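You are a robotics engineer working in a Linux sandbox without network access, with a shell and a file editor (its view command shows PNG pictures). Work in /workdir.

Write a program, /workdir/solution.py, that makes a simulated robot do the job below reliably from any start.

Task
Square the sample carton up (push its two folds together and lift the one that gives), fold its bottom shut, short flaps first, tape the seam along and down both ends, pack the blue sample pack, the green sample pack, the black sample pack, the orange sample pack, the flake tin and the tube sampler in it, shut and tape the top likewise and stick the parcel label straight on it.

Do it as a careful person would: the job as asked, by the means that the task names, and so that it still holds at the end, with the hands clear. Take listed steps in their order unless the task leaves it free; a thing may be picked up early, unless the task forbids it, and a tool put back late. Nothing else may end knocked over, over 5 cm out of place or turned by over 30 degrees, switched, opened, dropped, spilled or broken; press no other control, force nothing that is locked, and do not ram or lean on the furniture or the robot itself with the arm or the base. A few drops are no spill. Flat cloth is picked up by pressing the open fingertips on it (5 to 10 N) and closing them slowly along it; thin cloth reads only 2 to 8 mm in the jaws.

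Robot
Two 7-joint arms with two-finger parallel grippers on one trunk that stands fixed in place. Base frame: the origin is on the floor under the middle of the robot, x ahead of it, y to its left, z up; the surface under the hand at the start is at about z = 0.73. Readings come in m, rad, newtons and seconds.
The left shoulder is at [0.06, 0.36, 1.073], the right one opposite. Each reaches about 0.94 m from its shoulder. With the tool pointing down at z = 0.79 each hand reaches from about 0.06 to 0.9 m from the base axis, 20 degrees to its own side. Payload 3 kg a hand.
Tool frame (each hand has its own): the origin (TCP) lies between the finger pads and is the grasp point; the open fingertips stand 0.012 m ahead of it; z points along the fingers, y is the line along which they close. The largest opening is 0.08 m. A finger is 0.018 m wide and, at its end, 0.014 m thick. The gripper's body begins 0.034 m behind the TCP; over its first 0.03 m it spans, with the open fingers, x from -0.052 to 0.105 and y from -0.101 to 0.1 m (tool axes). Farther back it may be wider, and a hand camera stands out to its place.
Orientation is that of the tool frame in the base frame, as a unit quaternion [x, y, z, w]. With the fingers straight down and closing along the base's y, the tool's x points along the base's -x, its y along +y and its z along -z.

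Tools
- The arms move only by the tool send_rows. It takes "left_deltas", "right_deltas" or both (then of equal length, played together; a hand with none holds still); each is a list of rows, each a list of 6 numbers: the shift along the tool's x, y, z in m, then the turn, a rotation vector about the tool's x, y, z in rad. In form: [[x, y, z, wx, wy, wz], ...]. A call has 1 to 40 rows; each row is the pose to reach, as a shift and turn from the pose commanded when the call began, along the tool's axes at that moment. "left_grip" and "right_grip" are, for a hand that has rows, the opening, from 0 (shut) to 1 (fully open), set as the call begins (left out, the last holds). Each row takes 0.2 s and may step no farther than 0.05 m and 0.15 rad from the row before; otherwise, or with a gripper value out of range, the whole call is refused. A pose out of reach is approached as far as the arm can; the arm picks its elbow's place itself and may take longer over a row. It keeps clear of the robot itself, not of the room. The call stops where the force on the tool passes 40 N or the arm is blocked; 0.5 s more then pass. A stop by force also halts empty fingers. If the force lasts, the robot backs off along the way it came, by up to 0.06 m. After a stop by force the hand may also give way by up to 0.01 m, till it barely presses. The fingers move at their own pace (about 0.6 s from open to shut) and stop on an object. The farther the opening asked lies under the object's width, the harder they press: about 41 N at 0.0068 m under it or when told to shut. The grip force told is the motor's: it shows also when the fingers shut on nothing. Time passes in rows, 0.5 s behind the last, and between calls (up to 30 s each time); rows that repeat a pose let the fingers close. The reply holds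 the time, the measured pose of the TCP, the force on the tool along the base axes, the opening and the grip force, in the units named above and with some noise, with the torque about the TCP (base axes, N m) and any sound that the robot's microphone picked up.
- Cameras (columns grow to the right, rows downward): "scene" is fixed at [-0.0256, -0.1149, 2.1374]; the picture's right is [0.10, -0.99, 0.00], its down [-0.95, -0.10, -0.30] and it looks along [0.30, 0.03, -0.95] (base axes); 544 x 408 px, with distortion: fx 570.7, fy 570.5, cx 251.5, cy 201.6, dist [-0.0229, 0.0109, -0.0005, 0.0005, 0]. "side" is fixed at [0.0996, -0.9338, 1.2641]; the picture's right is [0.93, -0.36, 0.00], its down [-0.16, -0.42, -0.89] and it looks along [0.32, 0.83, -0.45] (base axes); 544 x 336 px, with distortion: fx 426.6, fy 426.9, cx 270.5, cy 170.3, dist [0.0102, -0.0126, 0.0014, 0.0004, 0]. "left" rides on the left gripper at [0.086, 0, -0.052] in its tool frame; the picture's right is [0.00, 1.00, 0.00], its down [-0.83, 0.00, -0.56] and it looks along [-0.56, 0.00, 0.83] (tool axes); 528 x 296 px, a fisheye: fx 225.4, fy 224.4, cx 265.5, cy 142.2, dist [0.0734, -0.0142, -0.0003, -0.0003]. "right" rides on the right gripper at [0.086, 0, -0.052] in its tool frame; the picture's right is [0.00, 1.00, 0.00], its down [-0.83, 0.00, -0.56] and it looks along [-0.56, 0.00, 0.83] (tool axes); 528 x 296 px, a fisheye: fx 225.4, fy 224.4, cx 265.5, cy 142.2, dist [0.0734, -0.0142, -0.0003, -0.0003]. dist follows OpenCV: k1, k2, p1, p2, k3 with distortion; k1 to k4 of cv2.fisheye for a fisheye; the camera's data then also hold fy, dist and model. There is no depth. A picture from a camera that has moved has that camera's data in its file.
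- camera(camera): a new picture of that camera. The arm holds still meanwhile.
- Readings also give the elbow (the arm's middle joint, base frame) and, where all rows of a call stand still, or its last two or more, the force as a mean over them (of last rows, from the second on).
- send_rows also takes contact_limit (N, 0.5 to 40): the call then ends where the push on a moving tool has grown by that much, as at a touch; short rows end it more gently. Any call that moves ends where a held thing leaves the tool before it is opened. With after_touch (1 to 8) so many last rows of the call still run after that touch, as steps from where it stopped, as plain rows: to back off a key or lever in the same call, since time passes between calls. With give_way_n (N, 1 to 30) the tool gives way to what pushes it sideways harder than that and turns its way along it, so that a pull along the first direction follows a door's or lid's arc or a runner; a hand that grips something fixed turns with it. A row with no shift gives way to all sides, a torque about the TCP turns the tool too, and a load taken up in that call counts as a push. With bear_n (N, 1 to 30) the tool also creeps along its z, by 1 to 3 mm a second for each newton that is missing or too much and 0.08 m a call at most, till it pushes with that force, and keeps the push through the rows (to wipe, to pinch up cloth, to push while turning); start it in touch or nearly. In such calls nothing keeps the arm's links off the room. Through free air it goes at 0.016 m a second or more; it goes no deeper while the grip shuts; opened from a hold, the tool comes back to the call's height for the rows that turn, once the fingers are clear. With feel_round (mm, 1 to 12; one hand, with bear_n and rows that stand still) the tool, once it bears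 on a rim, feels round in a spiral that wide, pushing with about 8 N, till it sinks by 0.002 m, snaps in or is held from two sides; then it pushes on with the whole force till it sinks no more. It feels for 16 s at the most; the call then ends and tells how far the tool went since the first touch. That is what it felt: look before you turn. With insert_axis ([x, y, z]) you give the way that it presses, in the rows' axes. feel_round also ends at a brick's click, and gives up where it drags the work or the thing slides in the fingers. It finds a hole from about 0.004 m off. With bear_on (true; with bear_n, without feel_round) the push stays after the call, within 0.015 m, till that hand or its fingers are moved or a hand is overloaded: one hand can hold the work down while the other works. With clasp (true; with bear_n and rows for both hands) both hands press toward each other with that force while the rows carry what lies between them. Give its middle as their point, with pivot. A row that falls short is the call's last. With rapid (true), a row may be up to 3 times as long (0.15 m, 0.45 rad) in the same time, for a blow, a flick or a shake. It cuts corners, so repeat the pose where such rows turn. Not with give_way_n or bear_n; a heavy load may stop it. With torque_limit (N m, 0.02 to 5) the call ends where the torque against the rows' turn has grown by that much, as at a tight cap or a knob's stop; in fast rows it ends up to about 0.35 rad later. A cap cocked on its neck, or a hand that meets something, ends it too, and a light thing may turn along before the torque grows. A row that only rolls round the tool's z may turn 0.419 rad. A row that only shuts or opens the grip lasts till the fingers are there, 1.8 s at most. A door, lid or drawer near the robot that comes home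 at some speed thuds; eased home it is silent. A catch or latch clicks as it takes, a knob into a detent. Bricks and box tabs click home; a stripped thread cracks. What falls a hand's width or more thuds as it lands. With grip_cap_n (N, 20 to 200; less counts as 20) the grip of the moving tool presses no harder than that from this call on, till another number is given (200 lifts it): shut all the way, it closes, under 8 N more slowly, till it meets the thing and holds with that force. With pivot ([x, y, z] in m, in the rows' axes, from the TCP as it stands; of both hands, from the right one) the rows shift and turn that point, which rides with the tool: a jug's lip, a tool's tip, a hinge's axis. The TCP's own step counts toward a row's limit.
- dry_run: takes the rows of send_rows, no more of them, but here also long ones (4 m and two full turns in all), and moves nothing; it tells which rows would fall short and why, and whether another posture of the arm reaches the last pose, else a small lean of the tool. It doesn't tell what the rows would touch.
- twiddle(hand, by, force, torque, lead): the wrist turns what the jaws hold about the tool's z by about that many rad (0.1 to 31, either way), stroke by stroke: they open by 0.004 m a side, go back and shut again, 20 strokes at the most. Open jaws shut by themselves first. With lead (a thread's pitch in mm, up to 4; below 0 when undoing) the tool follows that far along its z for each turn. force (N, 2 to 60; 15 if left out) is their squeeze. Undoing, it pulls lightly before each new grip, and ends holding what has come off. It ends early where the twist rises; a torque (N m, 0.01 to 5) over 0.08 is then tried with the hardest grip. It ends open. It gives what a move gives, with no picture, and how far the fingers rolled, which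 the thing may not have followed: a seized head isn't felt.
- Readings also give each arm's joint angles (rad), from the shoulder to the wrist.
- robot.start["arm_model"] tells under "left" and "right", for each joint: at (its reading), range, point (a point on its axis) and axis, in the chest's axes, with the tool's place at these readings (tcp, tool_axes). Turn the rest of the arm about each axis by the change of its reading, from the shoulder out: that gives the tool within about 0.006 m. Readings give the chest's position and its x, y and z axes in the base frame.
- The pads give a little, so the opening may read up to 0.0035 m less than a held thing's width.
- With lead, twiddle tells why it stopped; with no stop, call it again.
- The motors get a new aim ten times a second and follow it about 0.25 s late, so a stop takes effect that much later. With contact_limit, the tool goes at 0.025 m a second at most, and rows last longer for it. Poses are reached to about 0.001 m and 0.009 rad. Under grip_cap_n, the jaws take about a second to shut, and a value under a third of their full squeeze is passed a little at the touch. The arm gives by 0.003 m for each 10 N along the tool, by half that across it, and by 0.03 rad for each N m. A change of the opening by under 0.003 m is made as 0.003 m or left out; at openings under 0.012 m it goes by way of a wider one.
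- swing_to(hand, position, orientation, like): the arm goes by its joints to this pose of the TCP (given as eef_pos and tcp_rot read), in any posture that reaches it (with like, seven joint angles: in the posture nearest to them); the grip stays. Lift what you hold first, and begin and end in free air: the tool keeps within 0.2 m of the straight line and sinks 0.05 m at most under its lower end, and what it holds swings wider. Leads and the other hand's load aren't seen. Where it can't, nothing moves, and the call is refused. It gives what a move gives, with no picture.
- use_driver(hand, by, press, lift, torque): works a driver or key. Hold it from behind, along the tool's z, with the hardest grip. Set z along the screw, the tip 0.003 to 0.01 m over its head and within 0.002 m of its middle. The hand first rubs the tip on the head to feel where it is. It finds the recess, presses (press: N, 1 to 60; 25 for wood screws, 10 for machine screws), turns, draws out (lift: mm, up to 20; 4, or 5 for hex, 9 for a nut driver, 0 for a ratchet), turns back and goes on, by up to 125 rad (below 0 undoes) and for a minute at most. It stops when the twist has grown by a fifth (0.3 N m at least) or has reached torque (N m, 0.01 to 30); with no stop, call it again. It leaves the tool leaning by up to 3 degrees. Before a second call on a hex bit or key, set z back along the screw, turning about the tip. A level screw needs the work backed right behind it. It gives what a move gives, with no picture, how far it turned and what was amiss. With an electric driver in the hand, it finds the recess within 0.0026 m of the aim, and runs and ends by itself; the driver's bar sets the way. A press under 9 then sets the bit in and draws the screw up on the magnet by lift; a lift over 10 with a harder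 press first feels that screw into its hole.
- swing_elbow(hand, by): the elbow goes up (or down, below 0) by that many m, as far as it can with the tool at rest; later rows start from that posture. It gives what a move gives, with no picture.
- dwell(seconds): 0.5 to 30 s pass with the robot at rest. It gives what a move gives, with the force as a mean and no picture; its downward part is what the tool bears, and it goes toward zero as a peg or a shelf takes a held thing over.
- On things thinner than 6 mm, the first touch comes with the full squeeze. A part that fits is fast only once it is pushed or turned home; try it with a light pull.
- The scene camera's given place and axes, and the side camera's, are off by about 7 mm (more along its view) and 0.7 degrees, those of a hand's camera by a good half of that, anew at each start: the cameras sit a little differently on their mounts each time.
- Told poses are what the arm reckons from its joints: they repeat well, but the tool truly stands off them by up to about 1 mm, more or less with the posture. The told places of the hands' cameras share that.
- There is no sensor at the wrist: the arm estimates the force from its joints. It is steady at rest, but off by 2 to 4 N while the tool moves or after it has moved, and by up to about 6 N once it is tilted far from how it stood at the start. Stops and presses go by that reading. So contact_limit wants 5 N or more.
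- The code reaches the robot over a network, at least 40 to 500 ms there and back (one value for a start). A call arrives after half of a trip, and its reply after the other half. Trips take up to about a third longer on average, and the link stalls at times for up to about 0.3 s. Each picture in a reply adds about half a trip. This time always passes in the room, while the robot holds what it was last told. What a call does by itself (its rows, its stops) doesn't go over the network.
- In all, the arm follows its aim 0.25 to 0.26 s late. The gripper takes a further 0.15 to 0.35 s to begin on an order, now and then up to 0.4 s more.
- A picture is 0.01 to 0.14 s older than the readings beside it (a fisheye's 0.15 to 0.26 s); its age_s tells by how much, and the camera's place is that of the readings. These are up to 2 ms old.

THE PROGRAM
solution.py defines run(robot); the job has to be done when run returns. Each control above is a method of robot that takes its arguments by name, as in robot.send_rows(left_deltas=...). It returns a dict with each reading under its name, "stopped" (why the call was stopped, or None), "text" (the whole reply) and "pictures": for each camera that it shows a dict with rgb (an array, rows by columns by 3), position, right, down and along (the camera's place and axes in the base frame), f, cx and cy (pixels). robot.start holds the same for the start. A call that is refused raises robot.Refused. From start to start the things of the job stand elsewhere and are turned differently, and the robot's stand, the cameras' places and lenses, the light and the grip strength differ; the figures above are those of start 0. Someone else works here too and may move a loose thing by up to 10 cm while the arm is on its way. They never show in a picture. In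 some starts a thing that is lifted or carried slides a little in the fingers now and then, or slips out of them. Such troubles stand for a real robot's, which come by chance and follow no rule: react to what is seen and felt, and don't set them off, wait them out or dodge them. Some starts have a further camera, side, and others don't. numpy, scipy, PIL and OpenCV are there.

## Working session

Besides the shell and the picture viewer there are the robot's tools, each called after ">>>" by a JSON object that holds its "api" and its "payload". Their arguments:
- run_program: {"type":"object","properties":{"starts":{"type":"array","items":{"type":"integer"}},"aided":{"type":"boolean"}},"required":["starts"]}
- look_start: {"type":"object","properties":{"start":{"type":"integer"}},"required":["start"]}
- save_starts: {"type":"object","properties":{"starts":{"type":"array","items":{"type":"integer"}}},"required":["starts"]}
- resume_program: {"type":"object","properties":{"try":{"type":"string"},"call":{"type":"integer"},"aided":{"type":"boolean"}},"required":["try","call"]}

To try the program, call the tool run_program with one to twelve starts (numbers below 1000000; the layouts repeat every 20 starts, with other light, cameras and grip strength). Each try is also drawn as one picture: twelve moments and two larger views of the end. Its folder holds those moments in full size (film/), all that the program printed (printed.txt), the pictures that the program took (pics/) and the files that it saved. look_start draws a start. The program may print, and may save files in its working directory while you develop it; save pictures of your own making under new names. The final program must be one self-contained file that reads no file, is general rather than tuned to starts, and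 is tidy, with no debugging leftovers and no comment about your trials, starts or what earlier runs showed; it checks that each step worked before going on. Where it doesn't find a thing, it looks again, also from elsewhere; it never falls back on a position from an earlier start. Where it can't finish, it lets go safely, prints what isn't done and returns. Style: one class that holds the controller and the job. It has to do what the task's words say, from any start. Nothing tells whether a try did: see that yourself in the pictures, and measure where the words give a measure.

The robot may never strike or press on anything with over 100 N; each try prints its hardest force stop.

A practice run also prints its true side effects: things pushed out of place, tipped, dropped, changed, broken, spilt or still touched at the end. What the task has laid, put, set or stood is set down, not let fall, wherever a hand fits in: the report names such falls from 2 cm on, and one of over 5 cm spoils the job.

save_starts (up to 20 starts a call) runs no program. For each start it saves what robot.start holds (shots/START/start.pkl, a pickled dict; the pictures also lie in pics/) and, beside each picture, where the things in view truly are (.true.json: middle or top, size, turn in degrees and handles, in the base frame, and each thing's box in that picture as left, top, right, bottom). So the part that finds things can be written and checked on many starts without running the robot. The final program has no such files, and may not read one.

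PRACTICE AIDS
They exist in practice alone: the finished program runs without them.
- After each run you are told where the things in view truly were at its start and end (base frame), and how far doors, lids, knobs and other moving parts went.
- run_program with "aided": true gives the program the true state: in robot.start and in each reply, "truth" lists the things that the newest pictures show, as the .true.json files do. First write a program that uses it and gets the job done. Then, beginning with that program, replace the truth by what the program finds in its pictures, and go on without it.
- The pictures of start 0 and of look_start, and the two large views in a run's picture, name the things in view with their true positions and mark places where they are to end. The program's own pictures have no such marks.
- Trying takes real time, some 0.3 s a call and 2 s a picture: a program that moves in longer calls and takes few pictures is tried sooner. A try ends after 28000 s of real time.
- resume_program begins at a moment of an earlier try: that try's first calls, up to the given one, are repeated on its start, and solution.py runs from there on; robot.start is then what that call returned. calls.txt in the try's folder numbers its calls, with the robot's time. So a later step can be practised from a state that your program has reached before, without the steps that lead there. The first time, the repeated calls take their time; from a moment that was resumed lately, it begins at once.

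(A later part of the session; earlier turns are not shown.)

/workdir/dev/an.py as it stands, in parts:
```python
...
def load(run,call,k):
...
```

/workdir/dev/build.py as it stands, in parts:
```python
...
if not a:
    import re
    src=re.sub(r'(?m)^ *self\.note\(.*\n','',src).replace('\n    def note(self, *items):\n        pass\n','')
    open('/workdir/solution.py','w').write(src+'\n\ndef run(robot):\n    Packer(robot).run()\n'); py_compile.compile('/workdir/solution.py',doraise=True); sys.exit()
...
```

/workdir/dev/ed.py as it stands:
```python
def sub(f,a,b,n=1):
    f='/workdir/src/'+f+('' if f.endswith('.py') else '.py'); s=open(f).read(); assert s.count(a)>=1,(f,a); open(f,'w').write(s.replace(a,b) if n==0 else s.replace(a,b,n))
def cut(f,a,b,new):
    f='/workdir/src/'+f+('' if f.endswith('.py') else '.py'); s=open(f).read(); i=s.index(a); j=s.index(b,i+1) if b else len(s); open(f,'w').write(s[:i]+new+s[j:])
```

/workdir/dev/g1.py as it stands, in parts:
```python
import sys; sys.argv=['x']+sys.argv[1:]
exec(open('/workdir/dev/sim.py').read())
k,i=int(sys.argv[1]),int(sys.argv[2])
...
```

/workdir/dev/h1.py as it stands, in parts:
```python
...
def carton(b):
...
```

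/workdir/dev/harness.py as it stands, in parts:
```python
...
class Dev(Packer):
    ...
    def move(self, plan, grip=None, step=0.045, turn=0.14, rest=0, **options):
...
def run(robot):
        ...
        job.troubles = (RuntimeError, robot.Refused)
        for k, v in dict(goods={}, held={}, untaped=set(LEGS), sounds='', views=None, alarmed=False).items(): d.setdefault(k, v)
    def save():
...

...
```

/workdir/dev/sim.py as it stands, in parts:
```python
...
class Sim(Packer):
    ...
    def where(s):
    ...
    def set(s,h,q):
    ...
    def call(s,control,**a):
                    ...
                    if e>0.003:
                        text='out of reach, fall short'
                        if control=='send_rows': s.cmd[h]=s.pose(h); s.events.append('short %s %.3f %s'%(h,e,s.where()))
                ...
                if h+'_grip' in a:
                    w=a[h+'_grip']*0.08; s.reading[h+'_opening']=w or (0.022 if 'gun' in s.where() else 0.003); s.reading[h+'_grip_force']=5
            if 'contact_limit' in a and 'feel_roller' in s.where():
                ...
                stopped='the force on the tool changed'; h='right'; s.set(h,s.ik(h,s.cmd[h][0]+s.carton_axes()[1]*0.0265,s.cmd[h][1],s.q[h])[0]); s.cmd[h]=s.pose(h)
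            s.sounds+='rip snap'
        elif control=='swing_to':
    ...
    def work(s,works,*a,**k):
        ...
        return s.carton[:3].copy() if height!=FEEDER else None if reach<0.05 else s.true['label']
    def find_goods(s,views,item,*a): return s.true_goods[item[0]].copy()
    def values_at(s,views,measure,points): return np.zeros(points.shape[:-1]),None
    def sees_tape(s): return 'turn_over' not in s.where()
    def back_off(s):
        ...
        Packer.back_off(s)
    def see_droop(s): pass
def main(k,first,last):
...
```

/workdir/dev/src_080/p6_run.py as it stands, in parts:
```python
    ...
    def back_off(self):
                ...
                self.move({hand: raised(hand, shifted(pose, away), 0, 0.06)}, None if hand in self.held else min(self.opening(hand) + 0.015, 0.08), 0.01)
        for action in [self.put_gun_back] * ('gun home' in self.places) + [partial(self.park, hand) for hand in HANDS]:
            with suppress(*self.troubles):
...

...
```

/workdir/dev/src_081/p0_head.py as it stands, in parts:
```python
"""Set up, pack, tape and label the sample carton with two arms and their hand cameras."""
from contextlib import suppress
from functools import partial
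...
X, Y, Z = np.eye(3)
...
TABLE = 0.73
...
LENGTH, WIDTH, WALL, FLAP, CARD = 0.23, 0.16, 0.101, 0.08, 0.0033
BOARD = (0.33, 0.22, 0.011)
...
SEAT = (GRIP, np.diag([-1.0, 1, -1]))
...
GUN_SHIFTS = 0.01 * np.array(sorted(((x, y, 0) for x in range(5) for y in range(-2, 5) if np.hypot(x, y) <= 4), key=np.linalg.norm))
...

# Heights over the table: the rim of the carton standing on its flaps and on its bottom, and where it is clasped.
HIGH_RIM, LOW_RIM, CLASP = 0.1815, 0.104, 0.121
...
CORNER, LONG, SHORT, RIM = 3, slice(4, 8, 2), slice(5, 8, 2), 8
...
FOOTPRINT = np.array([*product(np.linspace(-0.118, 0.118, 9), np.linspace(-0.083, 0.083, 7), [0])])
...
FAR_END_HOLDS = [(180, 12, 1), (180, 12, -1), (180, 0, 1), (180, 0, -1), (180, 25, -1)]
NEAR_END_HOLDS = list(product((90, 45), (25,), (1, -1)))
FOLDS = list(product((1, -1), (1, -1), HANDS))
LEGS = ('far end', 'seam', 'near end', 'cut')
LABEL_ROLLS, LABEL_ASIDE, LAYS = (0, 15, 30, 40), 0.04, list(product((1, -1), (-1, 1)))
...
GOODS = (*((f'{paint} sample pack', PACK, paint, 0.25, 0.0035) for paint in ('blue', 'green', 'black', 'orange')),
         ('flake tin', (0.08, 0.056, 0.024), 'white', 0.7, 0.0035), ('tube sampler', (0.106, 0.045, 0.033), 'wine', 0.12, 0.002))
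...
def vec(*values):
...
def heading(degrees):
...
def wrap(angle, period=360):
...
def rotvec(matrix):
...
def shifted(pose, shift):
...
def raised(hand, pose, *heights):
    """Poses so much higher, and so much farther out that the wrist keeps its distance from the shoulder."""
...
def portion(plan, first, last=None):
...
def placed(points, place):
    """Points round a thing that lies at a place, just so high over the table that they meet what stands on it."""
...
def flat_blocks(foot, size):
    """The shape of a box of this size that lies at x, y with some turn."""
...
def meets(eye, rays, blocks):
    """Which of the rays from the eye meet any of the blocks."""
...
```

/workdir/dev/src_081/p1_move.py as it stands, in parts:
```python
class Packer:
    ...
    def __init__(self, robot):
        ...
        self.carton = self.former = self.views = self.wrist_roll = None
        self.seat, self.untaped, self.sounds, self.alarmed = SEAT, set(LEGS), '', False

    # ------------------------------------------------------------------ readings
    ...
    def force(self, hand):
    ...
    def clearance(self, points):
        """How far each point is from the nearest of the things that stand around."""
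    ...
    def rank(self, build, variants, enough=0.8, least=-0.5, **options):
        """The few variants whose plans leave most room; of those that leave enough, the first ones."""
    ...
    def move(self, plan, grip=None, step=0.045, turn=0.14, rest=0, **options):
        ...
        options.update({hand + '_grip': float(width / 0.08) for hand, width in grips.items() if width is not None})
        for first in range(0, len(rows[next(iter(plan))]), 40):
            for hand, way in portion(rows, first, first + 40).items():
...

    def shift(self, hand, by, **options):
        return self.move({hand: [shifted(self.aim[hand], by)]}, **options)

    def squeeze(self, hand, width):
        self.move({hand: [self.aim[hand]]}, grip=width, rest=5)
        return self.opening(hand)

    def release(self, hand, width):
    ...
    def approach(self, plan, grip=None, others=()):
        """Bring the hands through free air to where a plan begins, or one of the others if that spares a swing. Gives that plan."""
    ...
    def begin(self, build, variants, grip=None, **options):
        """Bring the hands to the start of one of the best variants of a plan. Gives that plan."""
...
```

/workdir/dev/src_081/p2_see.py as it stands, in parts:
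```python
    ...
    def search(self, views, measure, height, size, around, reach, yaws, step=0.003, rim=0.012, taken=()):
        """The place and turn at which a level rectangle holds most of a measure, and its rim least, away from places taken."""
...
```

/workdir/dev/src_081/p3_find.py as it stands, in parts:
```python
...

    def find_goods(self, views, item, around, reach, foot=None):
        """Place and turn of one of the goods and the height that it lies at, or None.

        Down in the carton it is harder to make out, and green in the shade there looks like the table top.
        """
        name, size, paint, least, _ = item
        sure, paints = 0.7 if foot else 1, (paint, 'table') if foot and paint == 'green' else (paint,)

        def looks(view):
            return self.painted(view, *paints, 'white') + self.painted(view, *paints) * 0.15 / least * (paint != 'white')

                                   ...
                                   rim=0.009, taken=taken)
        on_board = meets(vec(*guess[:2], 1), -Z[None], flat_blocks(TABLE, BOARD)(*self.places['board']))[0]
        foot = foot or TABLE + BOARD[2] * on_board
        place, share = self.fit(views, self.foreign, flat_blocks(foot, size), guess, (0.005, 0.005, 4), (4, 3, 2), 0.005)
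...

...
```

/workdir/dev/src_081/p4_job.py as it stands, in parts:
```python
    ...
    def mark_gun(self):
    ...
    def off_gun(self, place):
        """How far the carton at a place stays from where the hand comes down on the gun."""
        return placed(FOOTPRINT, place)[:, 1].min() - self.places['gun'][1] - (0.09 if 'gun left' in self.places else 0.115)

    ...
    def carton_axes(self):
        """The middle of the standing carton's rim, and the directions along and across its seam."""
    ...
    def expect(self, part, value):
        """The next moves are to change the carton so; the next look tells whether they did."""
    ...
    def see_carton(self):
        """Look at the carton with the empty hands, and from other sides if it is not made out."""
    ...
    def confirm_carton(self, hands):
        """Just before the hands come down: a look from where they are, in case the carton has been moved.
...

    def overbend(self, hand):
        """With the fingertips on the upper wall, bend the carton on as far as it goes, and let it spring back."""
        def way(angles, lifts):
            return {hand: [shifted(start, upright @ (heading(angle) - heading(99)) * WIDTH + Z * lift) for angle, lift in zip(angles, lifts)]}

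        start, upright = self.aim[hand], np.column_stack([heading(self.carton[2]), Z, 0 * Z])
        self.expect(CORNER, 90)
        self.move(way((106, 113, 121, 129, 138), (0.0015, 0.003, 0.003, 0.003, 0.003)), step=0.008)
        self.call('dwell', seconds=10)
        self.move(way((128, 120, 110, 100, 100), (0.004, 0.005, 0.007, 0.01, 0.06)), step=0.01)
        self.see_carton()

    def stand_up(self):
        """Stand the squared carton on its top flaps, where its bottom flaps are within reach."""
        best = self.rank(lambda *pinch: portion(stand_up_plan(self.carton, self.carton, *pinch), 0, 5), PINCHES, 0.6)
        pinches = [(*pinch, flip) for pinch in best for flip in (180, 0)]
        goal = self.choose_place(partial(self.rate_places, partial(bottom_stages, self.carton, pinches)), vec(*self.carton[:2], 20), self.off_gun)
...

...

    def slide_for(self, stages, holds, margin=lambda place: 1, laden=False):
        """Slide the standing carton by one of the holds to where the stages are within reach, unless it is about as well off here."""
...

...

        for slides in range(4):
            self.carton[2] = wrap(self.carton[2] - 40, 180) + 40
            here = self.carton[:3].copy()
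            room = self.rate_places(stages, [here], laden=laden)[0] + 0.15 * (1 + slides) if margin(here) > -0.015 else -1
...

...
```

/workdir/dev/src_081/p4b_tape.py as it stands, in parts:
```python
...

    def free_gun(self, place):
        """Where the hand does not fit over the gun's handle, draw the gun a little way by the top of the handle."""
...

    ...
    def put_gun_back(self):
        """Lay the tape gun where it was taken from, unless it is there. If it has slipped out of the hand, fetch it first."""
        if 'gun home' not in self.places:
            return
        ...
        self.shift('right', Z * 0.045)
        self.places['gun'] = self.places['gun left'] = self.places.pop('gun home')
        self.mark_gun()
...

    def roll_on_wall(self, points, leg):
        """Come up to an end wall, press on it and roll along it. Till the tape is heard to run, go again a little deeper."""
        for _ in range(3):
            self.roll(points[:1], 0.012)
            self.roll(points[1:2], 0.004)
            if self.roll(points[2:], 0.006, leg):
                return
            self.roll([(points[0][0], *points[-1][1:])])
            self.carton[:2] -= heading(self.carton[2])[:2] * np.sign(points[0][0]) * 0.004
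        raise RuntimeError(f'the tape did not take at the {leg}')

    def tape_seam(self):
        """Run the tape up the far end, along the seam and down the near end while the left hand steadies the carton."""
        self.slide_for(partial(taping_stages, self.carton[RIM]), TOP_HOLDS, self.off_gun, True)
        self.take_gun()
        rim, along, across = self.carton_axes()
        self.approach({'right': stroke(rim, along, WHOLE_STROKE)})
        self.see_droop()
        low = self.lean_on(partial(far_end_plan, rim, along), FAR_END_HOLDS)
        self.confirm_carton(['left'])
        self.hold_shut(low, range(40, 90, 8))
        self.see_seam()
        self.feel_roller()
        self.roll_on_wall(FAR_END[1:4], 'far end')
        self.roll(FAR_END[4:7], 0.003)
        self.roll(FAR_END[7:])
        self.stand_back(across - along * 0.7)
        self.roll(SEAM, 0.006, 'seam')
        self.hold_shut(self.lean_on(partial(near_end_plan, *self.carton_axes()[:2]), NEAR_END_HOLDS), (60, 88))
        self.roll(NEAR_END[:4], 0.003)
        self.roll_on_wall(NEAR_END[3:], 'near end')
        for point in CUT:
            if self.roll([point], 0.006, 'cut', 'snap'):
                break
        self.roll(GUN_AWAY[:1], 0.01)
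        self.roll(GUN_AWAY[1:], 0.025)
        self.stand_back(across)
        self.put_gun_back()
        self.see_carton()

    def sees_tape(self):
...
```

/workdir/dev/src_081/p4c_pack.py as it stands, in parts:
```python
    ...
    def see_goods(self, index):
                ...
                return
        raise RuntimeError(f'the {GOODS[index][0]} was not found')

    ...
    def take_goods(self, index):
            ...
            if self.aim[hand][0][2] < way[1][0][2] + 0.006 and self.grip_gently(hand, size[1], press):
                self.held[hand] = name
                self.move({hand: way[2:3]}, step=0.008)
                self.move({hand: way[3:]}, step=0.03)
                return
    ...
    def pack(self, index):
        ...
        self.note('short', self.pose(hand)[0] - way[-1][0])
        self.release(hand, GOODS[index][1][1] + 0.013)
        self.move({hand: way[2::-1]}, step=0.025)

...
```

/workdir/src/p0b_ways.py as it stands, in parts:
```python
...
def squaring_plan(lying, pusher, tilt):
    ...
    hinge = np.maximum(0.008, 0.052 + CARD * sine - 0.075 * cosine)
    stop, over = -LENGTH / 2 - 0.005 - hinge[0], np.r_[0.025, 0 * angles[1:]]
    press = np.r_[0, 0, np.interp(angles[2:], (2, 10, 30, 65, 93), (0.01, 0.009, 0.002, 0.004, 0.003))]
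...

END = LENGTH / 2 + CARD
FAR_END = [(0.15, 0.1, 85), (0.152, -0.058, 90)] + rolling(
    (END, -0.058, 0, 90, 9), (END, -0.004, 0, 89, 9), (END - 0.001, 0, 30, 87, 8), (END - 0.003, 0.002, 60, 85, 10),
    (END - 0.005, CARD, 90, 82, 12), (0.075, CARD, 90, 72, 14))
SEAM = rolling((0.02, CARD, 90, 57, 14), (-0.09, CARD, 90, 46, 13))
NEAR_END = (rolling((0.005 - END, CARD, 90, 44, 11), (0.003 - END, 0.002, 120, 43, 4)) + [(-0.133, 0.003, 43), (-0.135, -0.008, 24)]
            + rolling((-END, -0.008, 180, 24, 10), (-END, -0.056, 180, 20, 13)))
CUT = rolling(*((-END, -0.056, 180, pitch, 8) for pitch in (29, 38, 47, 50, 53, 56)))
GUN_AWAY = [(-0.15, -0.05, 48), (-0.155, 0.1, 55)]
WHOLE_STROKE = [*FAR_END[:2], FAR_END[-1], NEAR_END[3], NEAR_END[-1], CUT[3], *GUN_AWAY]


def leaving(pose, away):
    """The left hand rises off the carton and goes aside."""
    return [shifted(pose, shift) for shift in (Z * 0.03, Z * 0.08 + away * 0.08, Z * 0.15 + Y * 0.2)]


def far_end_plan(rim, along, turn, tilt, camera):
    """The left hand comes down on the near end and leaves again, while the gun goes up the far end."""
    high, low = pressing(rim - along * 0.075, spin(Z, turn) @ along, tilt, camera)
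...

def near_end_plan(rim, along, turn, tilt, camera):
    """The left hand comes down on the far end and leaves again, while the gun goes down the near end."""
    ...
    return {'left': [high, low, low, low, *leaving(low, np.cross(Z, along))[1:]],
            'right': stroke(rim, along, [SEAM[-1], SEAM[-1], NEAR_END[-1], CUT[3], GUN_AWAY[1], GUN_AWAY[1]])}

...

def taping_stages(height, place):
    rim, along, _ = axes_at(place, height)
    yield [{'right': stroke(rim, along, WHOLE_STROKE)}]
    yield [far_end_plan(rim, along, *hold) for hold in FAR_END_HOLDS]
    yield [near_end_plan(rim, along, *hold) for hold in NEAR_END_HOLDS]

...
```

```bash
cd /workdir && grep -n -B7 -A3 "^#346 " runs/081_start41/log.txt | sed 's/ o0\.0[0-9]*//g; s/  */ /g' | cut -c1-200; python3 dev/pv.py a 1.25 081_start41:344 081_start43:356; grep -h -B1 "^==== end 1[0-5]" runs/080_*/log.txt runs/081_*/log.txt | grep "^flake\|^tube\|^[a-z]* sample" | sed 's/\[.*\]//' | sort | awk '{print $1,$(NF-2),$(NF-1),$NF}' | tr '\n' ';'
```

```text
583-places 290 [ 0.4119 -0.0342 39.9304] 0.804
584-#342 783s glide<park<approach l p[0.4212 0.4991 1.0983] F[-0.2 -0.6 0.4] 
585-#343 786s glide<approach<see_gun r p[ 0.433 -0.3506 0.888 ] F[1.9 1. 0.1] 
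586- T bT=0
587-#344 786s picture<see_gun<take_gun right 
588-gun [ 0.4991 -0.3204 4.4201] 0.823 0.957
589-#345 788s close_on_gun<take_gun<tape_seam r p[ 0.4245 -0.3524 0.7986] F[ 0.6 -0.6 0.8] 
590:#346 791s close_on_gun<take_gun<tape_seam r p[ 0.424 -0.3521 0.7621] F[ 2.5 0.7 -0.3] stopped in row 10 (right hand): the force on the tool passed its limit at 40 N (the readings are from after th
591-TROUBLE taping the bottom the tape gun was not caught
592-#347 794s back_off<back_off l p[0.4208 0.5072 1.1735] F[-0.6 0.1 -0.4] 
593-#348 796s back_off<back_off r p[ 0.4243 -0.3602 0.8371] F[ 2.1 -0.4 0.2] 
black 0.5 0.729 0.416;black 0.564 0.671 0.352;black 0.693 0.758 0.499;black 0.695 0.71 0.629;black 0.71 0.725 0.524;black 0.71 0.949 0.489;black 0.727 0.833 0.532;black 0.771 0.843 0.527;black 0.777 0.956 0.455;blue 0.867 0.955 0.5;blue 0.984 0.853 0.5;blue 0.985 0.657 0.513;blue 0.991 0.731 0.517;blue 1.006 0.803 0.534;blue 1.009 0.773 0.556;blue 1.028 0.955 0.554;blue 1.033 0.712 0.486;blue 1.056 0.955 0.527;flake 0.455 0.581 0.526;flake 0.549 0.565 0.61;flake 0.669 0.545 0.838;flake 0.765 0.581 0.82;flake 0.767 0.5 0.825;flake 0.774 0.468 0.881;flake 0.784 0.468 0.828;flake 0.791 0.726 0.85;flake 0.805 0.742 0.84;green 0.572 0.788 0.244;green 0.635 0.939 0.258;green 0.692 0.742 0.318;green 0.814 0.866 0.435;green 1.125 0.731 0.631;green 1.13 0.864 0.659;green 1.134 0.894 0.706;green 1.137 0.727 0.663;green 1.14 0.894 0.661;orange 0.865 1.0 0.435;orange 0.906 0.864 0.489;orange 0.931 0.773 0.506;orange 0.934 0.97 0.472;orange 0.941 0.761 0.51;orange 0.943 0.894 0.508;orange 0.947 0.955 0.52;orange 0.952 0.955 0.512;orange 0.959 0.985 0.542;tube 0.941 0.697 0.204;tube 0.978 0.682 0.218;tube 0.984 0.879 0.217;tube 0.994 0.853 0.209;tube 1.036 0.667 0.222;tube 1.044 0.681 0.22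;tube 1.048 0.773 0.224;tube 1.051 0.797 0.217;tube 1.09 0.866 0.225;
```

View /workdir/v/a.png

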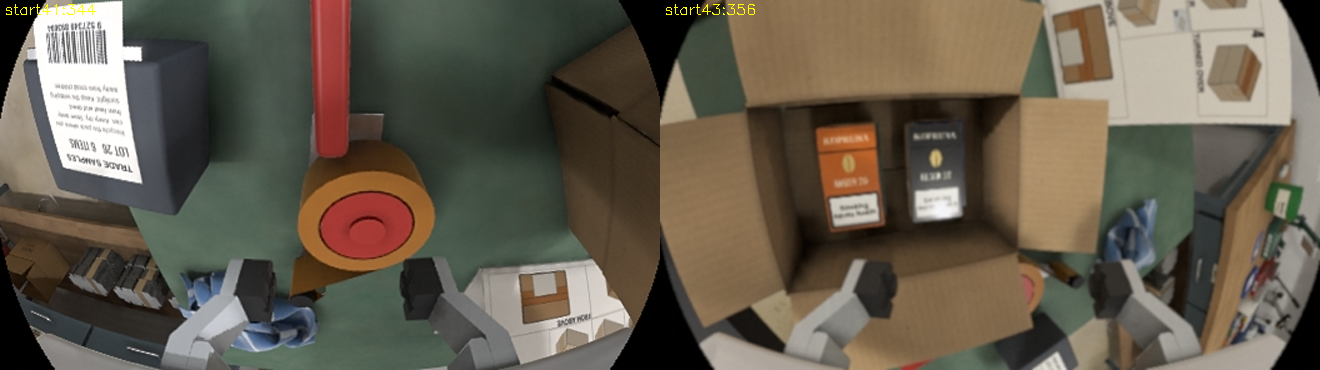

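```bash
cd /workdir && grep -oh "[a-z]* hand out of reach.*" runs/0[67]*/log.txt runs/08*/log.txt | sed 's/ \/ heard.*//' | cut -c1-250 | awk 'NR%3==0' | tail -14; grep -h "stand_up.*squeeze\|squeeze<stand_up" runs/081_start53/log.txt | head -3; python3 - <<'E'
import pickle
s=pickle.load(open('/workdir/runs/081_start53/state090.pkl','rb')); print({k:v for k,v in s['reading'].items() if 'grip' in k or 'open' in k}); print(s['reading']['text'])
s=pickle.load(open('/workdir/runs/081_start58/state009.pkl','rb')); print({k:v for k,v in s['reading'].items() if 'grip' in k or 'open' in k})
E
```

```text
right hand out of reach, approached as far as the arm can: row 4 (row 4: the arm would meet the robot's body; short by 0.004 m and 0.0 rad)
left hand out of reach, approached as far as the arm can: row 1 (row 1: the arm is stretched; short by 0.019 m and 0.0 rad)
left hand out of reach, approached as far as the arm can: row 1 (row 1: the arm would meet the other arm; short by 0.013 m and 0.0 rad)
left hand out of reach, approached as far as the arm can: row 2 (row 2: the arm would meet the other arm; short by 0.014 m and 0.0 rad)
left hand out of reach, approached as far as the arm can: row 1
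left hand out of reach, approached as far as the arm can: row 1
right hand out of reach, approached as far as the arm can: row 1
right hand out of reach, approached as far as the arm can: row 10 (row 10: joint 2, 4 at its end (1 is at the shoulder); short by 0.021 m and 0.087 rad)
left hand out of reach, approached as far as the arm can: row 4 (row 4: joint 7 at its end (1 is at the shoulder); short by 0.016 m and 0.0 rad)
right hand out of reach, approached as far as the arm can: row 2 (row 2: the arm is stretched; short by 0.036 m and 0.0 rad)
right hand out of reach, approached as far as the arm can: row 1 (row 1: joint 4 at its end (1 is at the shoulder); short by 0.006 m and 0.0 rad)
left hand out of reach, approached as far as the arm can: row 9 (row 9: the arm would meet the other arm; short by 0.008 m and 0.0 rad)
left hand out of reach, approached as far as the arm can: row 3 (row 3: the arm would meet the robot's body; short by 0.006 m and 0.0 rad)
right hand out of reach, approached as far as the arm can: row 10 (row 10: the arm would meet the other arm; short by 0.003 m and 0.0 rad)
#46 104s squeeze<stand_up  r p[0.3712 0.0793 0.8944] F[-2.8  0.   1.5] o0.0033 
#49 115s squeeze<stand_up  r p[ 0.5336 -0.0172  0.9832] F[ 0.6 -0.4  1.9] o0.0323 
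{'left_opening': 0.0799, 'left_grip_force': 0.0, 'right_opening': 0.0795, 'right_grip_force': 0.0}
taken
{'left_opening': 0.08, 'left_grip_force': 0.0, 'right_opening': 0.08, 'right_grip_force': 0.1}
```

```bash
cd /workdir && python3 - <<'E'
exec(open('/workdir/dev/ed.py').read())
# --- taping
cut('p0b_ways',"END = LENGTH / 2 + CARD","def leaving(",'''END = LENGTH / 2 + CARD
FAR_END = [(0.15, 0.1, 85), (0.152, -0.058, 90)] + rolling(
    (END, -0.058, 0, 90, 9), (END, -0.004, 0, 89, 9), (END - 0.001, 0, 30, 87, 8), (END - 0.003, 0.002, 60, 85, 10),
    (END - 0.005, CARD, 90, 82, 12), (0.085, CARD, 90, 77, 13))
SEAM = rolling((0.02, CARD, 90, 57, 14), (-0.09, CARD, 90, 46, 13))
NEAR_EDGE = rolling((0.005 - END, CARD, 90, 44, 11), (0.003 - END, 0.002, 120, 43, 4)) + [(-0.134, 0.003, 43)]
CUT = rolling(*((-END, -0.056, 180, pitch, 8) for pitch in (38, 47, 50, 53, 56)))
GUN_AWAY = [(-0.15, -0.05, 48), (-0.155, 0.1, 55)]


def near_end(pitch):
    return [(-0.136, -0.008, pitch + 4)] + rolling((-END, -0.008, 180, pitch + 4, 10), (-END, -0.056, 180, pitch, 12.5))


def whole_stroke(rim, along, pitch):
    return {'right': stroke(rim, along, [*FAR_END[:2], FAR_END[-1], *near_end(pitch)[::2], CUT[2], *GUN_AWAY])}


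''')
sub('p0b_ways',"def near_end_plan(rim, along, turn, tilt, camera):","def near_end_plan(rim, along, pitch, turn, tilt, camera):")
sub('p0b_ways',"[SEAM[-1], SEAM[-1], NEAR_END[-1], CUT[3], GUN_AWAY[1], GUN_AWAY[1]]","[SEAM[-1], SEAM[-1], near_end(pitch)[-1], CUT[2], GUN_AWAY[1], GUN_AWAY[1]]")
sub('p0b_ways',"def taping_stages(height, place):","def taping_stages(height, pitch, place):")
sub('p0b_ways',"yield [{'right': stroke(rim, along, WHOLE_STROKE)}]","yield [whole_stroke(rim, along, pitch)]")
sub('p0b_ways',"near_end_plan(rim, along, *hold) for","near_end_plan(rim, along, pitch, *hold) for")
cut('p4b_tape',"    def roll_on_wall(","    def sees_tape(",'''    def roll_on_wall(self, points, leg):
        """Come up to an end wall, press on it and roll along it. Till the tape is heard to run, go again a little deeper."""
        for deeper in (0, 0.004, 0.004):
            if deeper:
                self.roll([(points[0][0], *points[-1][1:])])
                self.carton[:2] -= heading(self.carton[2])[:2] * np.sign(points[0][0]) * deeper
            self.roll(points[:1], 0.012)
            self.roll(points[1:2], 0.004)
            self.roll(points[2:], 0.006, leg)
            if leg not in self.untaped:
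                return

    def turn_round(self):
        """Slide the carton round by half a turn, so that its near end becomes the far one."""
        def has_room(goal):
            return min(self.clearance(placed(FOOTPRINT, place)).min() for place in slide_places(self.carton, goal)[1:]) > 0.012

        def build(goal, hold, flip):
            return work_plan(self.carton[RIM], slide_places(self.carton, goal), hold, flip)

        while not self.face_carton():
            goals = filter(has_room, self.carton[:3] + CARTON_SHIFTS + Z * 45)
            self.work(TOP_HOLDS, goal=self.rank(build, product(goals, TOP_HOLDS, (0, 180)), 0.4)[0][0])

    def tape_seam(self):
        """Run the tape up the far end, along the seam and down the near end while the left hand steadies the carton.

        At the near end the wall pries the gun out of the jaws: the weaker they are, the flatter it has to be held.
        """
        if self.untaped - {'cut'} == {'near end'}:
            self.turn_round()
        pitch = np.interp(self.strength, (22, 25, 29), (17, 24, 38)) if 'near end' in self.untaped else 38
        self.slide_for(partial(taping_stages, self.carton[RIM], pitch), TOP_HOLDS, self.off_gun, True)
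        self.take_gun()
        rim, along, across = self.carton_axes()
        self.approach(whole_stroke(rim, along, pitch))
        self.see_droop()
        low = self.lean_on(partial(far_end_plan, rim, along), FAR_END_HOLDS)
        self.confirm_carton(['left'])
        self.hold_shut(low, range(40, 90, 8))
        self.see_seam()
        self.feel_roller()
        self.roll_on_wall(FAR_END[1:4], 'far end')
        self.roll(FAR_END[4:7], 0.003)
        self.roll(FAR_END[7:])
        self.stand_back(across - along * 0.7)
        self.roll(SEAM, 0.006, 'seam')
        self.hold_shut(self.lean_on(partial(near_end_plan, *self.carton_axes()[:2], pitch), NEAR_END_HOLDS), (60, 88))
        self.roll(NEAR_EDGE, 0.003)
        self.roll_on_wall(near_end(pitch), 'near end')
        for point in CUT:
            if self.roll([point], 0.006, 'cut', 'snap'):
                break
        for point, step in zip(GUN_AWAY, (0.01, 0.025)):
            self.roll([point], step, 'cut', 'snap')
        self.stand_back(across)
        self.put_gun_back()
        self.see_carton()

''')
sub('p4_job',"""    def slide_for(""",'''    def face_carton(self):
        """Count the carton's turn from the end that is now the far one. Tells whether the ends have changed places."""
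        swapped = abs(wrap(self.carton[2] - 40)) > 90
        self.carton[2] = wrap(self.carton[2] - 40, 180) + 40
        if swapped and len(self.untaped & ENDS) == 1:
            self.untaped ^= ENDS
        return swapped

    def slide_for(''')
sub('p4_job',"""            self.carton[2] = wrap(self.carton[2] - 40, 180) + 40
            here""","""            self.face_carton()
            here""")
sub('p0_head',"LEGS = ('far end', 'seam', 'near end', 'cut')","ENDS = {'far end', 'near end'}\nLEGS = ENDS | {'seam', 'cut'}")
sub('p0_head',"# Heights over the table: the rim","""# Ways to shift the standing carton as it is turned round, the least first.
CARTON_SHIFTS = 0.025 * np.array(sorted(product(range(-3, 4), range(-3, 4), [0]), key=np.linalg.norm))

# Heights over the table: the rim""")
sub('p1_move',"""        self.move({hand: [self.aim[hand]]}, grip=width, rest=5)
""","""        self.move({hand: [self.aim[hand]]}, grip=width, rest=5)
        self.strength = max(self.strength, self.reading[hand + '_grip_force'])
""")
sub('p1_move',"""        self.seat, self.untaped, self.sounds, self.alarmed = SEAT, set(LEGS), '', False
""","""        self.seat, self.untaped, self.strength, self.sounds = SEAT, set(LEGS), 0, ''
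        self.alarmed = self.gun_out = False
        self.stowed = set()
""")
# --- short rows
cut('p1_move',"        for first in range(0, len(rows[next(iter(plan))]), 40):","    def shift(",'''        while any(rows.values()):
            for hand, way in portion(rows, 0, 40).items():
                place, axes = self.aim[hand]
                options[hand + '_deltas'] = [np.r_[(p - place) @ axes, rotvec(axes.T @ a)].tolist() for p, a in way]
            reply = self.call('send_rows', **options)
            stopped, short = reply['stopped'] or '', re.search(r'out of reach.*?row (\\d+)', reply['text'])
            done, missed = int(short[1]) if short else 40, 0
            for hand, way in portion(rows, 0, done).items():
                self.aim[hand] = self.pose(hand) if short or stopped or 'bear_n' in options else way[-1]
                missed = max(missed, np.linalg.norm(self.aim[hand][0] - way[-1][0]))
            if 'contact_limit' in options and 'the force on the tool' in stopped:
                return True
            self.held = {hand: thing for hand, thing in self.held.items() if f'({hand} hand): the held thing left' not in reply['text']}
            if stopped or short and missed > 0.012:
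                raise RuntimeError(stopped or 'a pose was out of reach')
            rows = portion(rows, done)
        return False

''')
sub('p0_head',"from contextlib","import re\nfrom contextlib")
# --- squaring
sub('p0_head',"np.r_[0.025, 0 * angles[1:]]","np.r_[0.025, 0.002, 0 * angles[2:]]")
cut('p4_job',"    def overbend(","    def stand_up(",'''    def overbend(self, hand):
        """With the fingertips on the upper wall, bend the carton on as far as it goes, and let it spring back."""
        def pose(angle, lift):
            return shifted(start, upright @ (heading(angle) - heading(99)) * WIDTH + Z * lift)

        start, upright, eased = self.aim[hand], np.column_stack([heading(self.carton[2]), Z, 0 * Z]), 0.003
        self.expect(CORNER, 90)
        self.move({hand: [pose(106, 0.0015), pose(113, eased)]}, step=0.008)
        for angle in (121, 129, 138):
            eased += max(self.force(hand)[2] - 19, 0) * 0.0003
            self.move({hand: [pose(angle, eased)]}, step=0.008)
        self.call('dwell', seconds=10)
        self.move({hand: [pose(angle, eased + lift) for angle, lift in ((128, 0.001), (120, 0.002), (110, 0.004), (100, 0.007), (100, 0.057))]}, step=0.01)
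        self.see_carton()

''')
# --- gun
cut('p4b_tape',"    def free_gun(","    def see_droop(",'''    def best_for_gun(self, places):
        """The first of the places where the hand fits over the gun's handle, or else the roomiest."""
        del self.things['gun']
        best, = self.rank(lambda place: {'right': gun_taking(place)}, zip(places), 0.4, -9)[0]
        self.mark_gun()
        return best

    def draw_gun(self, place, goal):
        """Draw the tape gun over the table by the top of its handle."""
        way = self.begin(lambda pitch: {'right': [gun_nip(spot, pitch, height) for spot, height in ((place, 0.035), (place, 0), (goal, 0), (goal, 0.05))]},
                         zip((0, 20)), enough=0.3)['right']
        self.close_on_gun(way[:2])
        self.move({'right': way[2:3]}, step=0.005, turn=0.04, rest=1)
        self.places['gun'] = goal
        self.squeeze('right', 0.048)
        self.move({'right': way[3:]})

    def take_gun(self):
        """Take the tape gun by its handle and lift it. Its home is where it lay, or as near to that as the hand fits in."""
        place = self.see_gun()
        if self.off_gun(self.carton) < -0.03 and not self.gun_out:
            raise RuntimeError('the tape gun lies too near the carton')
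        if np.linalg.norm(place[:2] - self.places.get('gun home', 0 * X)[:2]) > 0.02 and not self.gun_out:
            self.places['gun home'] = self.best_for_gun(place + GUN_SHIFTS)
        if self.best_for_gun([place, self.places['gun home']]) is not place:
            self.draw_gun(place, self.places['gun home'])
            place = self.see_gun()
        self.close_on_gun(gun_taking(place))
        self.held['right'], self.gun_out = 'gun', True
        del self.things['gun']
        self.move({'right': raised('right', gun_grip(place), 0.05)}, step=0.01)
        self.move({'right': raised('right', gun_grip(place), 0.1, 0.2, 0.35)}, step=0.03)

''')
sub('p4b_tape','''        """Lay the tape gun where it was taken from, unless it is there. If it has slipped out of the hand, fetch it first."""
        if 'gun home' not in self.places:''','''        """Lay the tape gun at its home, unless it is there. If it has slipped out of the hand, fetch it first."""
        if not self.gun_out:''')
sub('p4b_tape',"self.places['gun'] = self.places['gun left'] = self.places.pop('gun home')","self.places['gun'], self.gun_out = self.places['gun home'], False")
sub('p4_job',"'gun left' in self.places","'gun home' in self.places")
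# --- goods
cut('p3_find',"    def find_goods(","        def looks(view):",'''    def find_goods(self, views, item, around, reach, foot=None):
        """Place and turn of one of the goods and the height that it lies at, or None. With a foot, it has to be in the carton.

        Down there it is harder to make out, and green in the shade looks like the table top.
        """
        name, size, paint, least, _ = item
        sure, paints = 0.7 if foot and name in self.stowed else 1, (paint, 'table') if foot and paint == 'green' else (paint,)

''')
sub('p3_find',"""        on_board = meets(vec(*guess[:2], 1), -Z[None], flat_blocks(TABLE, BOARD)(*self.places['board']))[0]
""","""        on_board, in_carton = (meets(vec(*guess[:2], 1), -Z[None], flat_blocks(TABLE, outline)(*middle[:3]))[0]
                               for outline, middle in ((BOARD, self.places['board']), ((LENGTH, WIDTH, WALL), self.carton)))
        if in_carton != bool(foot):
            return None
""")
sub('p4c_pack',"""        raise RuntimeError(f'the {GOODS[index][0]} was not found')""","""        self.stowed.add(GOODS[index][0])
        raise RuntimeError(f'the {GOODS[index][0]} was not found outside the carton')""")
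sub('p4c_pack',"""        self.release(hand, GOODS[index][1][1] + 0.013)
""","""        self.stowed.add(self.held[hand])
        self.release(hand, GOODS[index][1][1] + 0.013)
""")
sub('p4c_pack',"""                self.held[hand] = name
""","""                self.held[hand] = name
                self.stowed.discard(name)
""")
E
sed -i "s/views=None, alarmed=False)/views=None, alarmed=False, strength=22, gun_out=False, stowed=set())/" dev/harness.py
grep -n "grip_force'\]=5" dev/sim.py | cut -c1-80; cat src/p6_run.py | head -5; grep -n "stowed" src/*
```

```text
83:                    w=a[h+'_grip']*0.08; s.reading[h+'_opening']=w or (0.022 
    # ------------------------------------------------------------------ the job

    def steps(self):
        """Each step of the job: its name, how it is done, and how to tell that it worked."""
        def flaps_between(flaps, low, high):
src/p1_move.py:22:        self.stowed = set()Traceback (most recent call last):
  File "<stdin>", line 135, in <module>
  File "<string>", line 2, in sub
AssertionError: ('/workdir/src/p0_head.py', 'np.r_[0.025, 0 * angles[1:]]')
```

```bash
cd /workdir && python3 - <<'E'
exec(open('/workdir/dev/ed.py').read())
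sub('p0b_ways',"np.r_[0.025, 0 * angles[1:]]","np.r_[0.025, 0.002, 0 * angles[2:]]")
cut('p4_job',"    def overbend(","    def stand_up(",'''    def overbend(self, hand):
        """With the fingertips on the upper wall, bend the carton on as far as it goes, and let it spring back."""
        def pose(angle, lift):
            return shifted(start, upright @ (heading(angle) - heading(99)) * WIDTH + Z * lift)

        start, upright, eased = self.aim[hand], np.column_stack([heading(self.carton[2]), Z, 0 * Z]), 0.003
        self.expect(CORNER, 90)
        self.move({hand: [pose(106, 0.0015), pose(113, eased)]}, step=0.008)
        for angle in (121, 129, 138):
            eased += max(self.force(hand)[2] - 19, 0) * 0.0003
            self.move({hand: [pose(angle, eased)]}, step=0.008)
        self.call('dwell', seconds=10)
        self.move({hand: [pose(angle, eased + lift) for angle, lift in ((128, 0.001), (120, 0.002), (110, 0.004), (100, 0.007), (100, 0.057))]}, step=0.01)
        self.see_carton()

''')
# --- gun
cut('p4b_tape',"    def free_gun(","    def see_droop(",'''    def best_for_gun(self, places):
        """The first of the places where the hand fits over the gun's handle, or else the roomiest."""
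        del self.things['gun']
        best, = self.rank(lambda place: {'right': gun_taking(place)}, zip(places), 0.4, -9)[0]
        self.mark_gun()
        return best

    def draw_gun(self, place, goal):
        """Draw the tape gun over the table by the top of its handle."""
        way = self.begin(lambda pitch: {'right': [gun_nip(spot, pitch, height) for spot, height in ((place, 0.035), (place, 0), (goal, 0), (goal, 0.05))]},
                         zip((0, 20)), enough=0.3)['right']
        self.close_on_gun(way[:2])
        self.move({'right': way[2:3]}, step=0.005, turn=0.04, rest=1)
        self.places['gun'] = goal
        self.squeeze('right', 0.048)
        self.move({'right': way[3:]})

    def take_gun(self):
        """Take the tape gun by its handle and lift it. Its home is where it lay, or as near to that as the hand fits in."""
        place = self.see_gun()
        if self.off_gun(self.carton) < -0.03 and not self.gun_out:
            raise RuntimeError('the tape gun lies too near the carton')
        if np.linalg.norm(place[:2] - self.places.get('gun home', 0 * X)[:2]) > 0.02 and not self.gun_out:
            self.places['gun home'] = self.best_for_gun(place + GUN_SHIFTS)
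        if self.best_for_gun([place, self.places['gun home']]) is not place:
            self.draw_gun(place, self.places['gun home'])
            place = self.see_gun()
        self.close_on_gun(gun_taking(place))
        self.held['right'], self.gun_out = 'gun', True
        del self.things['gun']
        self.move({'right': raised('right', gun_grip(place), 0.05)}, step=0.01)
        self.move({'right': raised('right', gun_grip(place), 0.1, 0.2, 0.35)}, step=0.03)

''')
sub('p4b_tape','''        """Lay the tape gun where it was taken from, unless it is there. If it has slipped out of the hand, fetch it first."""
        if 'gun home' not in self.places:''','''        """Lay the tape gun at its home, unless it is there. If it has slipped out of the hand, fetch it first."""
        if not self.gun_out:''')
sub('p4b_tape',"self.places['gun'] = self.places['gun left'] = self.places.pop('gun home')","self.places['gun'], self.gun_out = self.places['gun home'], False")
sub('p4_job',"'gun left' in self.places","'gun home' in self.places")
# --- goods
cut('p3_find',"    def find_goods(","        def looks(view):",'''    def find_goods(self, views, item, around, reach, foot=None):
        """Place and turn of one of the goods and the height that it lies at, or None. With a foot, it has to be in the carton.

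        Down there it is harder to make out, and green in the shade looks like the table top.
        """
        name, size, paint, least, _ = item
        sure, paints = 0.7 if foot and name in self.stowed else 1, (paint, 'table') if foot and paint == 'green' else (paint,)

''')
sub('p3_find',"""        on_board = meets(vec(*guess[:2], 1), -Z[None], flat_blocks(TABLE, BOARD)(*self.places['board']))[0]
""","""        on_board, in_carton = (meets(vec(*guess[:2], 1), -Z[None], flat_blocks(TABLE, outline)(*middle[:3]))[0]
                               for outline, middle in ((BOARD, self.places['board']), ((LENGTH, WIDTH, WALL), self.carton)))
        if in_carton != bool(foot):
            return None
""")
sub('p4c_pack',"""        raise RuntimeError(f'the {GOODS[index][0]} was not found')""","""        self.stowed.add(GOODS[index][0])
        raise RuntimeError(f'the {GOODS[index][0]} was not found outside the carton')""")
sub('p4c_pack',"""        self.release(hand, GOODS[index][1][1] + 0.013)
""","""        self.stowed.add(self.held[hand])
        self.release(hand, GOODS[index][1][1] + 0.013)
""")
sub('p4c_pack',"""                self.held[hand] = name
""","""                self.held[hand] = name
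                self.stowed.discard(name)
""")
s=open('/workdir/dev/sim.py').read()
s=s.replace("s.reading[h+'_grip_force']=5","s.reading[h+'_grip_force']=float(os.environ.get('G',22)) if not w else 5")
s=s.replace("s.sounds+='rip snap'","s.sounds+='snap' if os.environ.get('NORIP') and 'roll_on_wall' in s.where() and s.pose('right')[0]@heading(s.carton[2])<s.carton[:3]*(1,1,0)@heading(s.carton[2]) else 'rip snap'")
s=s.replace("text='out of reach, fall short'","text='out of reach, fall short row %d'%(i+1)")
open('/workdir/dev/sim.py','w').write(s)
E
grep -n "stowed" src/* | cut -c1-110; time python3 dev/sim.py -s 6-6 0-2 5 8 3
```

```text
src/p1_move.py:22:        self.stowed = set()
src/p3_find.py:77:        sure, paints = 0.7 if foot and name in self.stowed else 1, (paint, 'table') if foot 
src/p4c_pack.py:13:        self.stowed.add(GOODS[index][0])
src/p4c_pack.py:71:                self.stowed.discard(name)
src/p4c_pack.py:99:        self.stowed.add(self.held[hand])
## 0 ok cpu 25 slides 1
  6: LOW place [ 0.459 -0.041 30.   ] 0.05; LOW place [ 0.459 -0.041 30.   ] 0.33; rank 0.07 best_for_gun<take_gun<tape_seam; rank 0.03 lean_on<tape_seam; rank 0.20 lean_on<tape_seam; joint 1 r4 close_on_gun<take_gun<tape_seam; thing -8 rh16-leaflet roll<roll_on_wall<tape_seam
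## 1 ok cpu 21 slides 1
  6: LOW place [0.458 0.025 0.   ] 0.02; LOW place [0.458 0.025 0.   ] 0.30; rank 0.02 lean_on<tape_seam; joint 0 r4 roll<roll_on_wall<tape_seam
## 2 ok cpu 24 slides 1
  6: LOW place [ 0.419 -0.03  30.   ] 0.02; LOW place [ 0.419 -0.03  30.   ] 0.30; rank 0.16 best_for_gun<take_gun<tape_seam; rank 0.00 lean_on<tape_seam; joint 0 r4 roll<roll_on_wall<tape_seam; thing -9 own shoulder roll<roll_on_wall<tape_seam
## 5 ok cpu 32 slides 1
  6: LOW place [ 0.328 -0.075 70.   ] 0.17; LOW place [ 0.328 -0.075 70.   ] -0.19; rank 0.20 best_for_gun<take_gun<tape_seam; rank -0.23 lean_on<tape_seam; rank -0.19 begin<lean_on<tape_seam; rank 0.14 lean_on<tape_seam; arms -21 a0-g2 stand_back<tape_seam; joint 1 l4 stand_back<tape_seam; thing -3 own shoulder roll<roll_on_wall<tape_seam
## 8 ok cpu 30 slides 1
  6: LOW place [ 0.457 -0.014 30.   ] 0.19; rank 0.12 best_for_gun<take_gun<tape_seam
## 3 ok cpu 15 slides 1
real	1m16.492s
user	2m25.821s
sys	0m0.791s
```

```bash
cd /workdir; wc -l src/*; cat dev/build.py; ls runs | tail -20
```

```text
   263 src/p0_head.py
   317 src/p0b_ways.py
   288 src/p1_move.py
   178 src/p2_see.py
   117 src/p3_find.py
   308 src/p4_job.py
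   224 src/p4b_tape.py
   178 src/p4c_pack.py
    59 src/p6_run.py
  1932 total
#!/usr/bin/env python3
# build.py [-r TRY CALL] step step ...   (no steps: final program)
import sys,os,base64,py_compile
a=sys.argv[1:]; state=None
if a and a[0]=='-r':
    state=base64.b64encode(open('/workdir/runs/%s/state%03d.pkl'%(a[1],int(a[2])),'rb').read()).decode(); a=a[3:]
a=['job;'+'\n'+open(x[1:]).read() if x[0]=='@' else x for x in a]
src=''.join(open('/workdir/src/'+f).read() for f in sorted(os.listdir('/workdir/src')) if f.endswith('.py'))
if not a:
    import re
    src=re.sub(r'(?m)^ *self\.note\(.*\n','',src).replace('\n    def note(self, *items):\n        pass\n','')
    open('/workdir/solution.py','w').write(src+'\n\ndef run(robot):\n    Packer(robot).run()\n'); py_compile.compile('/workdir/solution.py',doraise=True); sys.exit()
src+=open('/workdir/dev/harness.py').read()+'\n\nMAXFAIL = '+os.environ.get('MF','3')+'\nSTEPS = %r\nSTATE = %r\n'%([s if '(' in s or s.startswith('job') else s+'()' for s in a],state)
open('/workdir/solution.py','w').write(src); py_compile.compile('/workdir/solution.py',doraise=True)
080_start45
080_start49
080_start50
080_start53
080_start57
080_start58
080_start68
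081_start40
081_start41
081_start42
081_start43
081_start44
081_start45
081_start46
081_start47
081_start50
081_start52
081_start53
081_start58
082_start53
```

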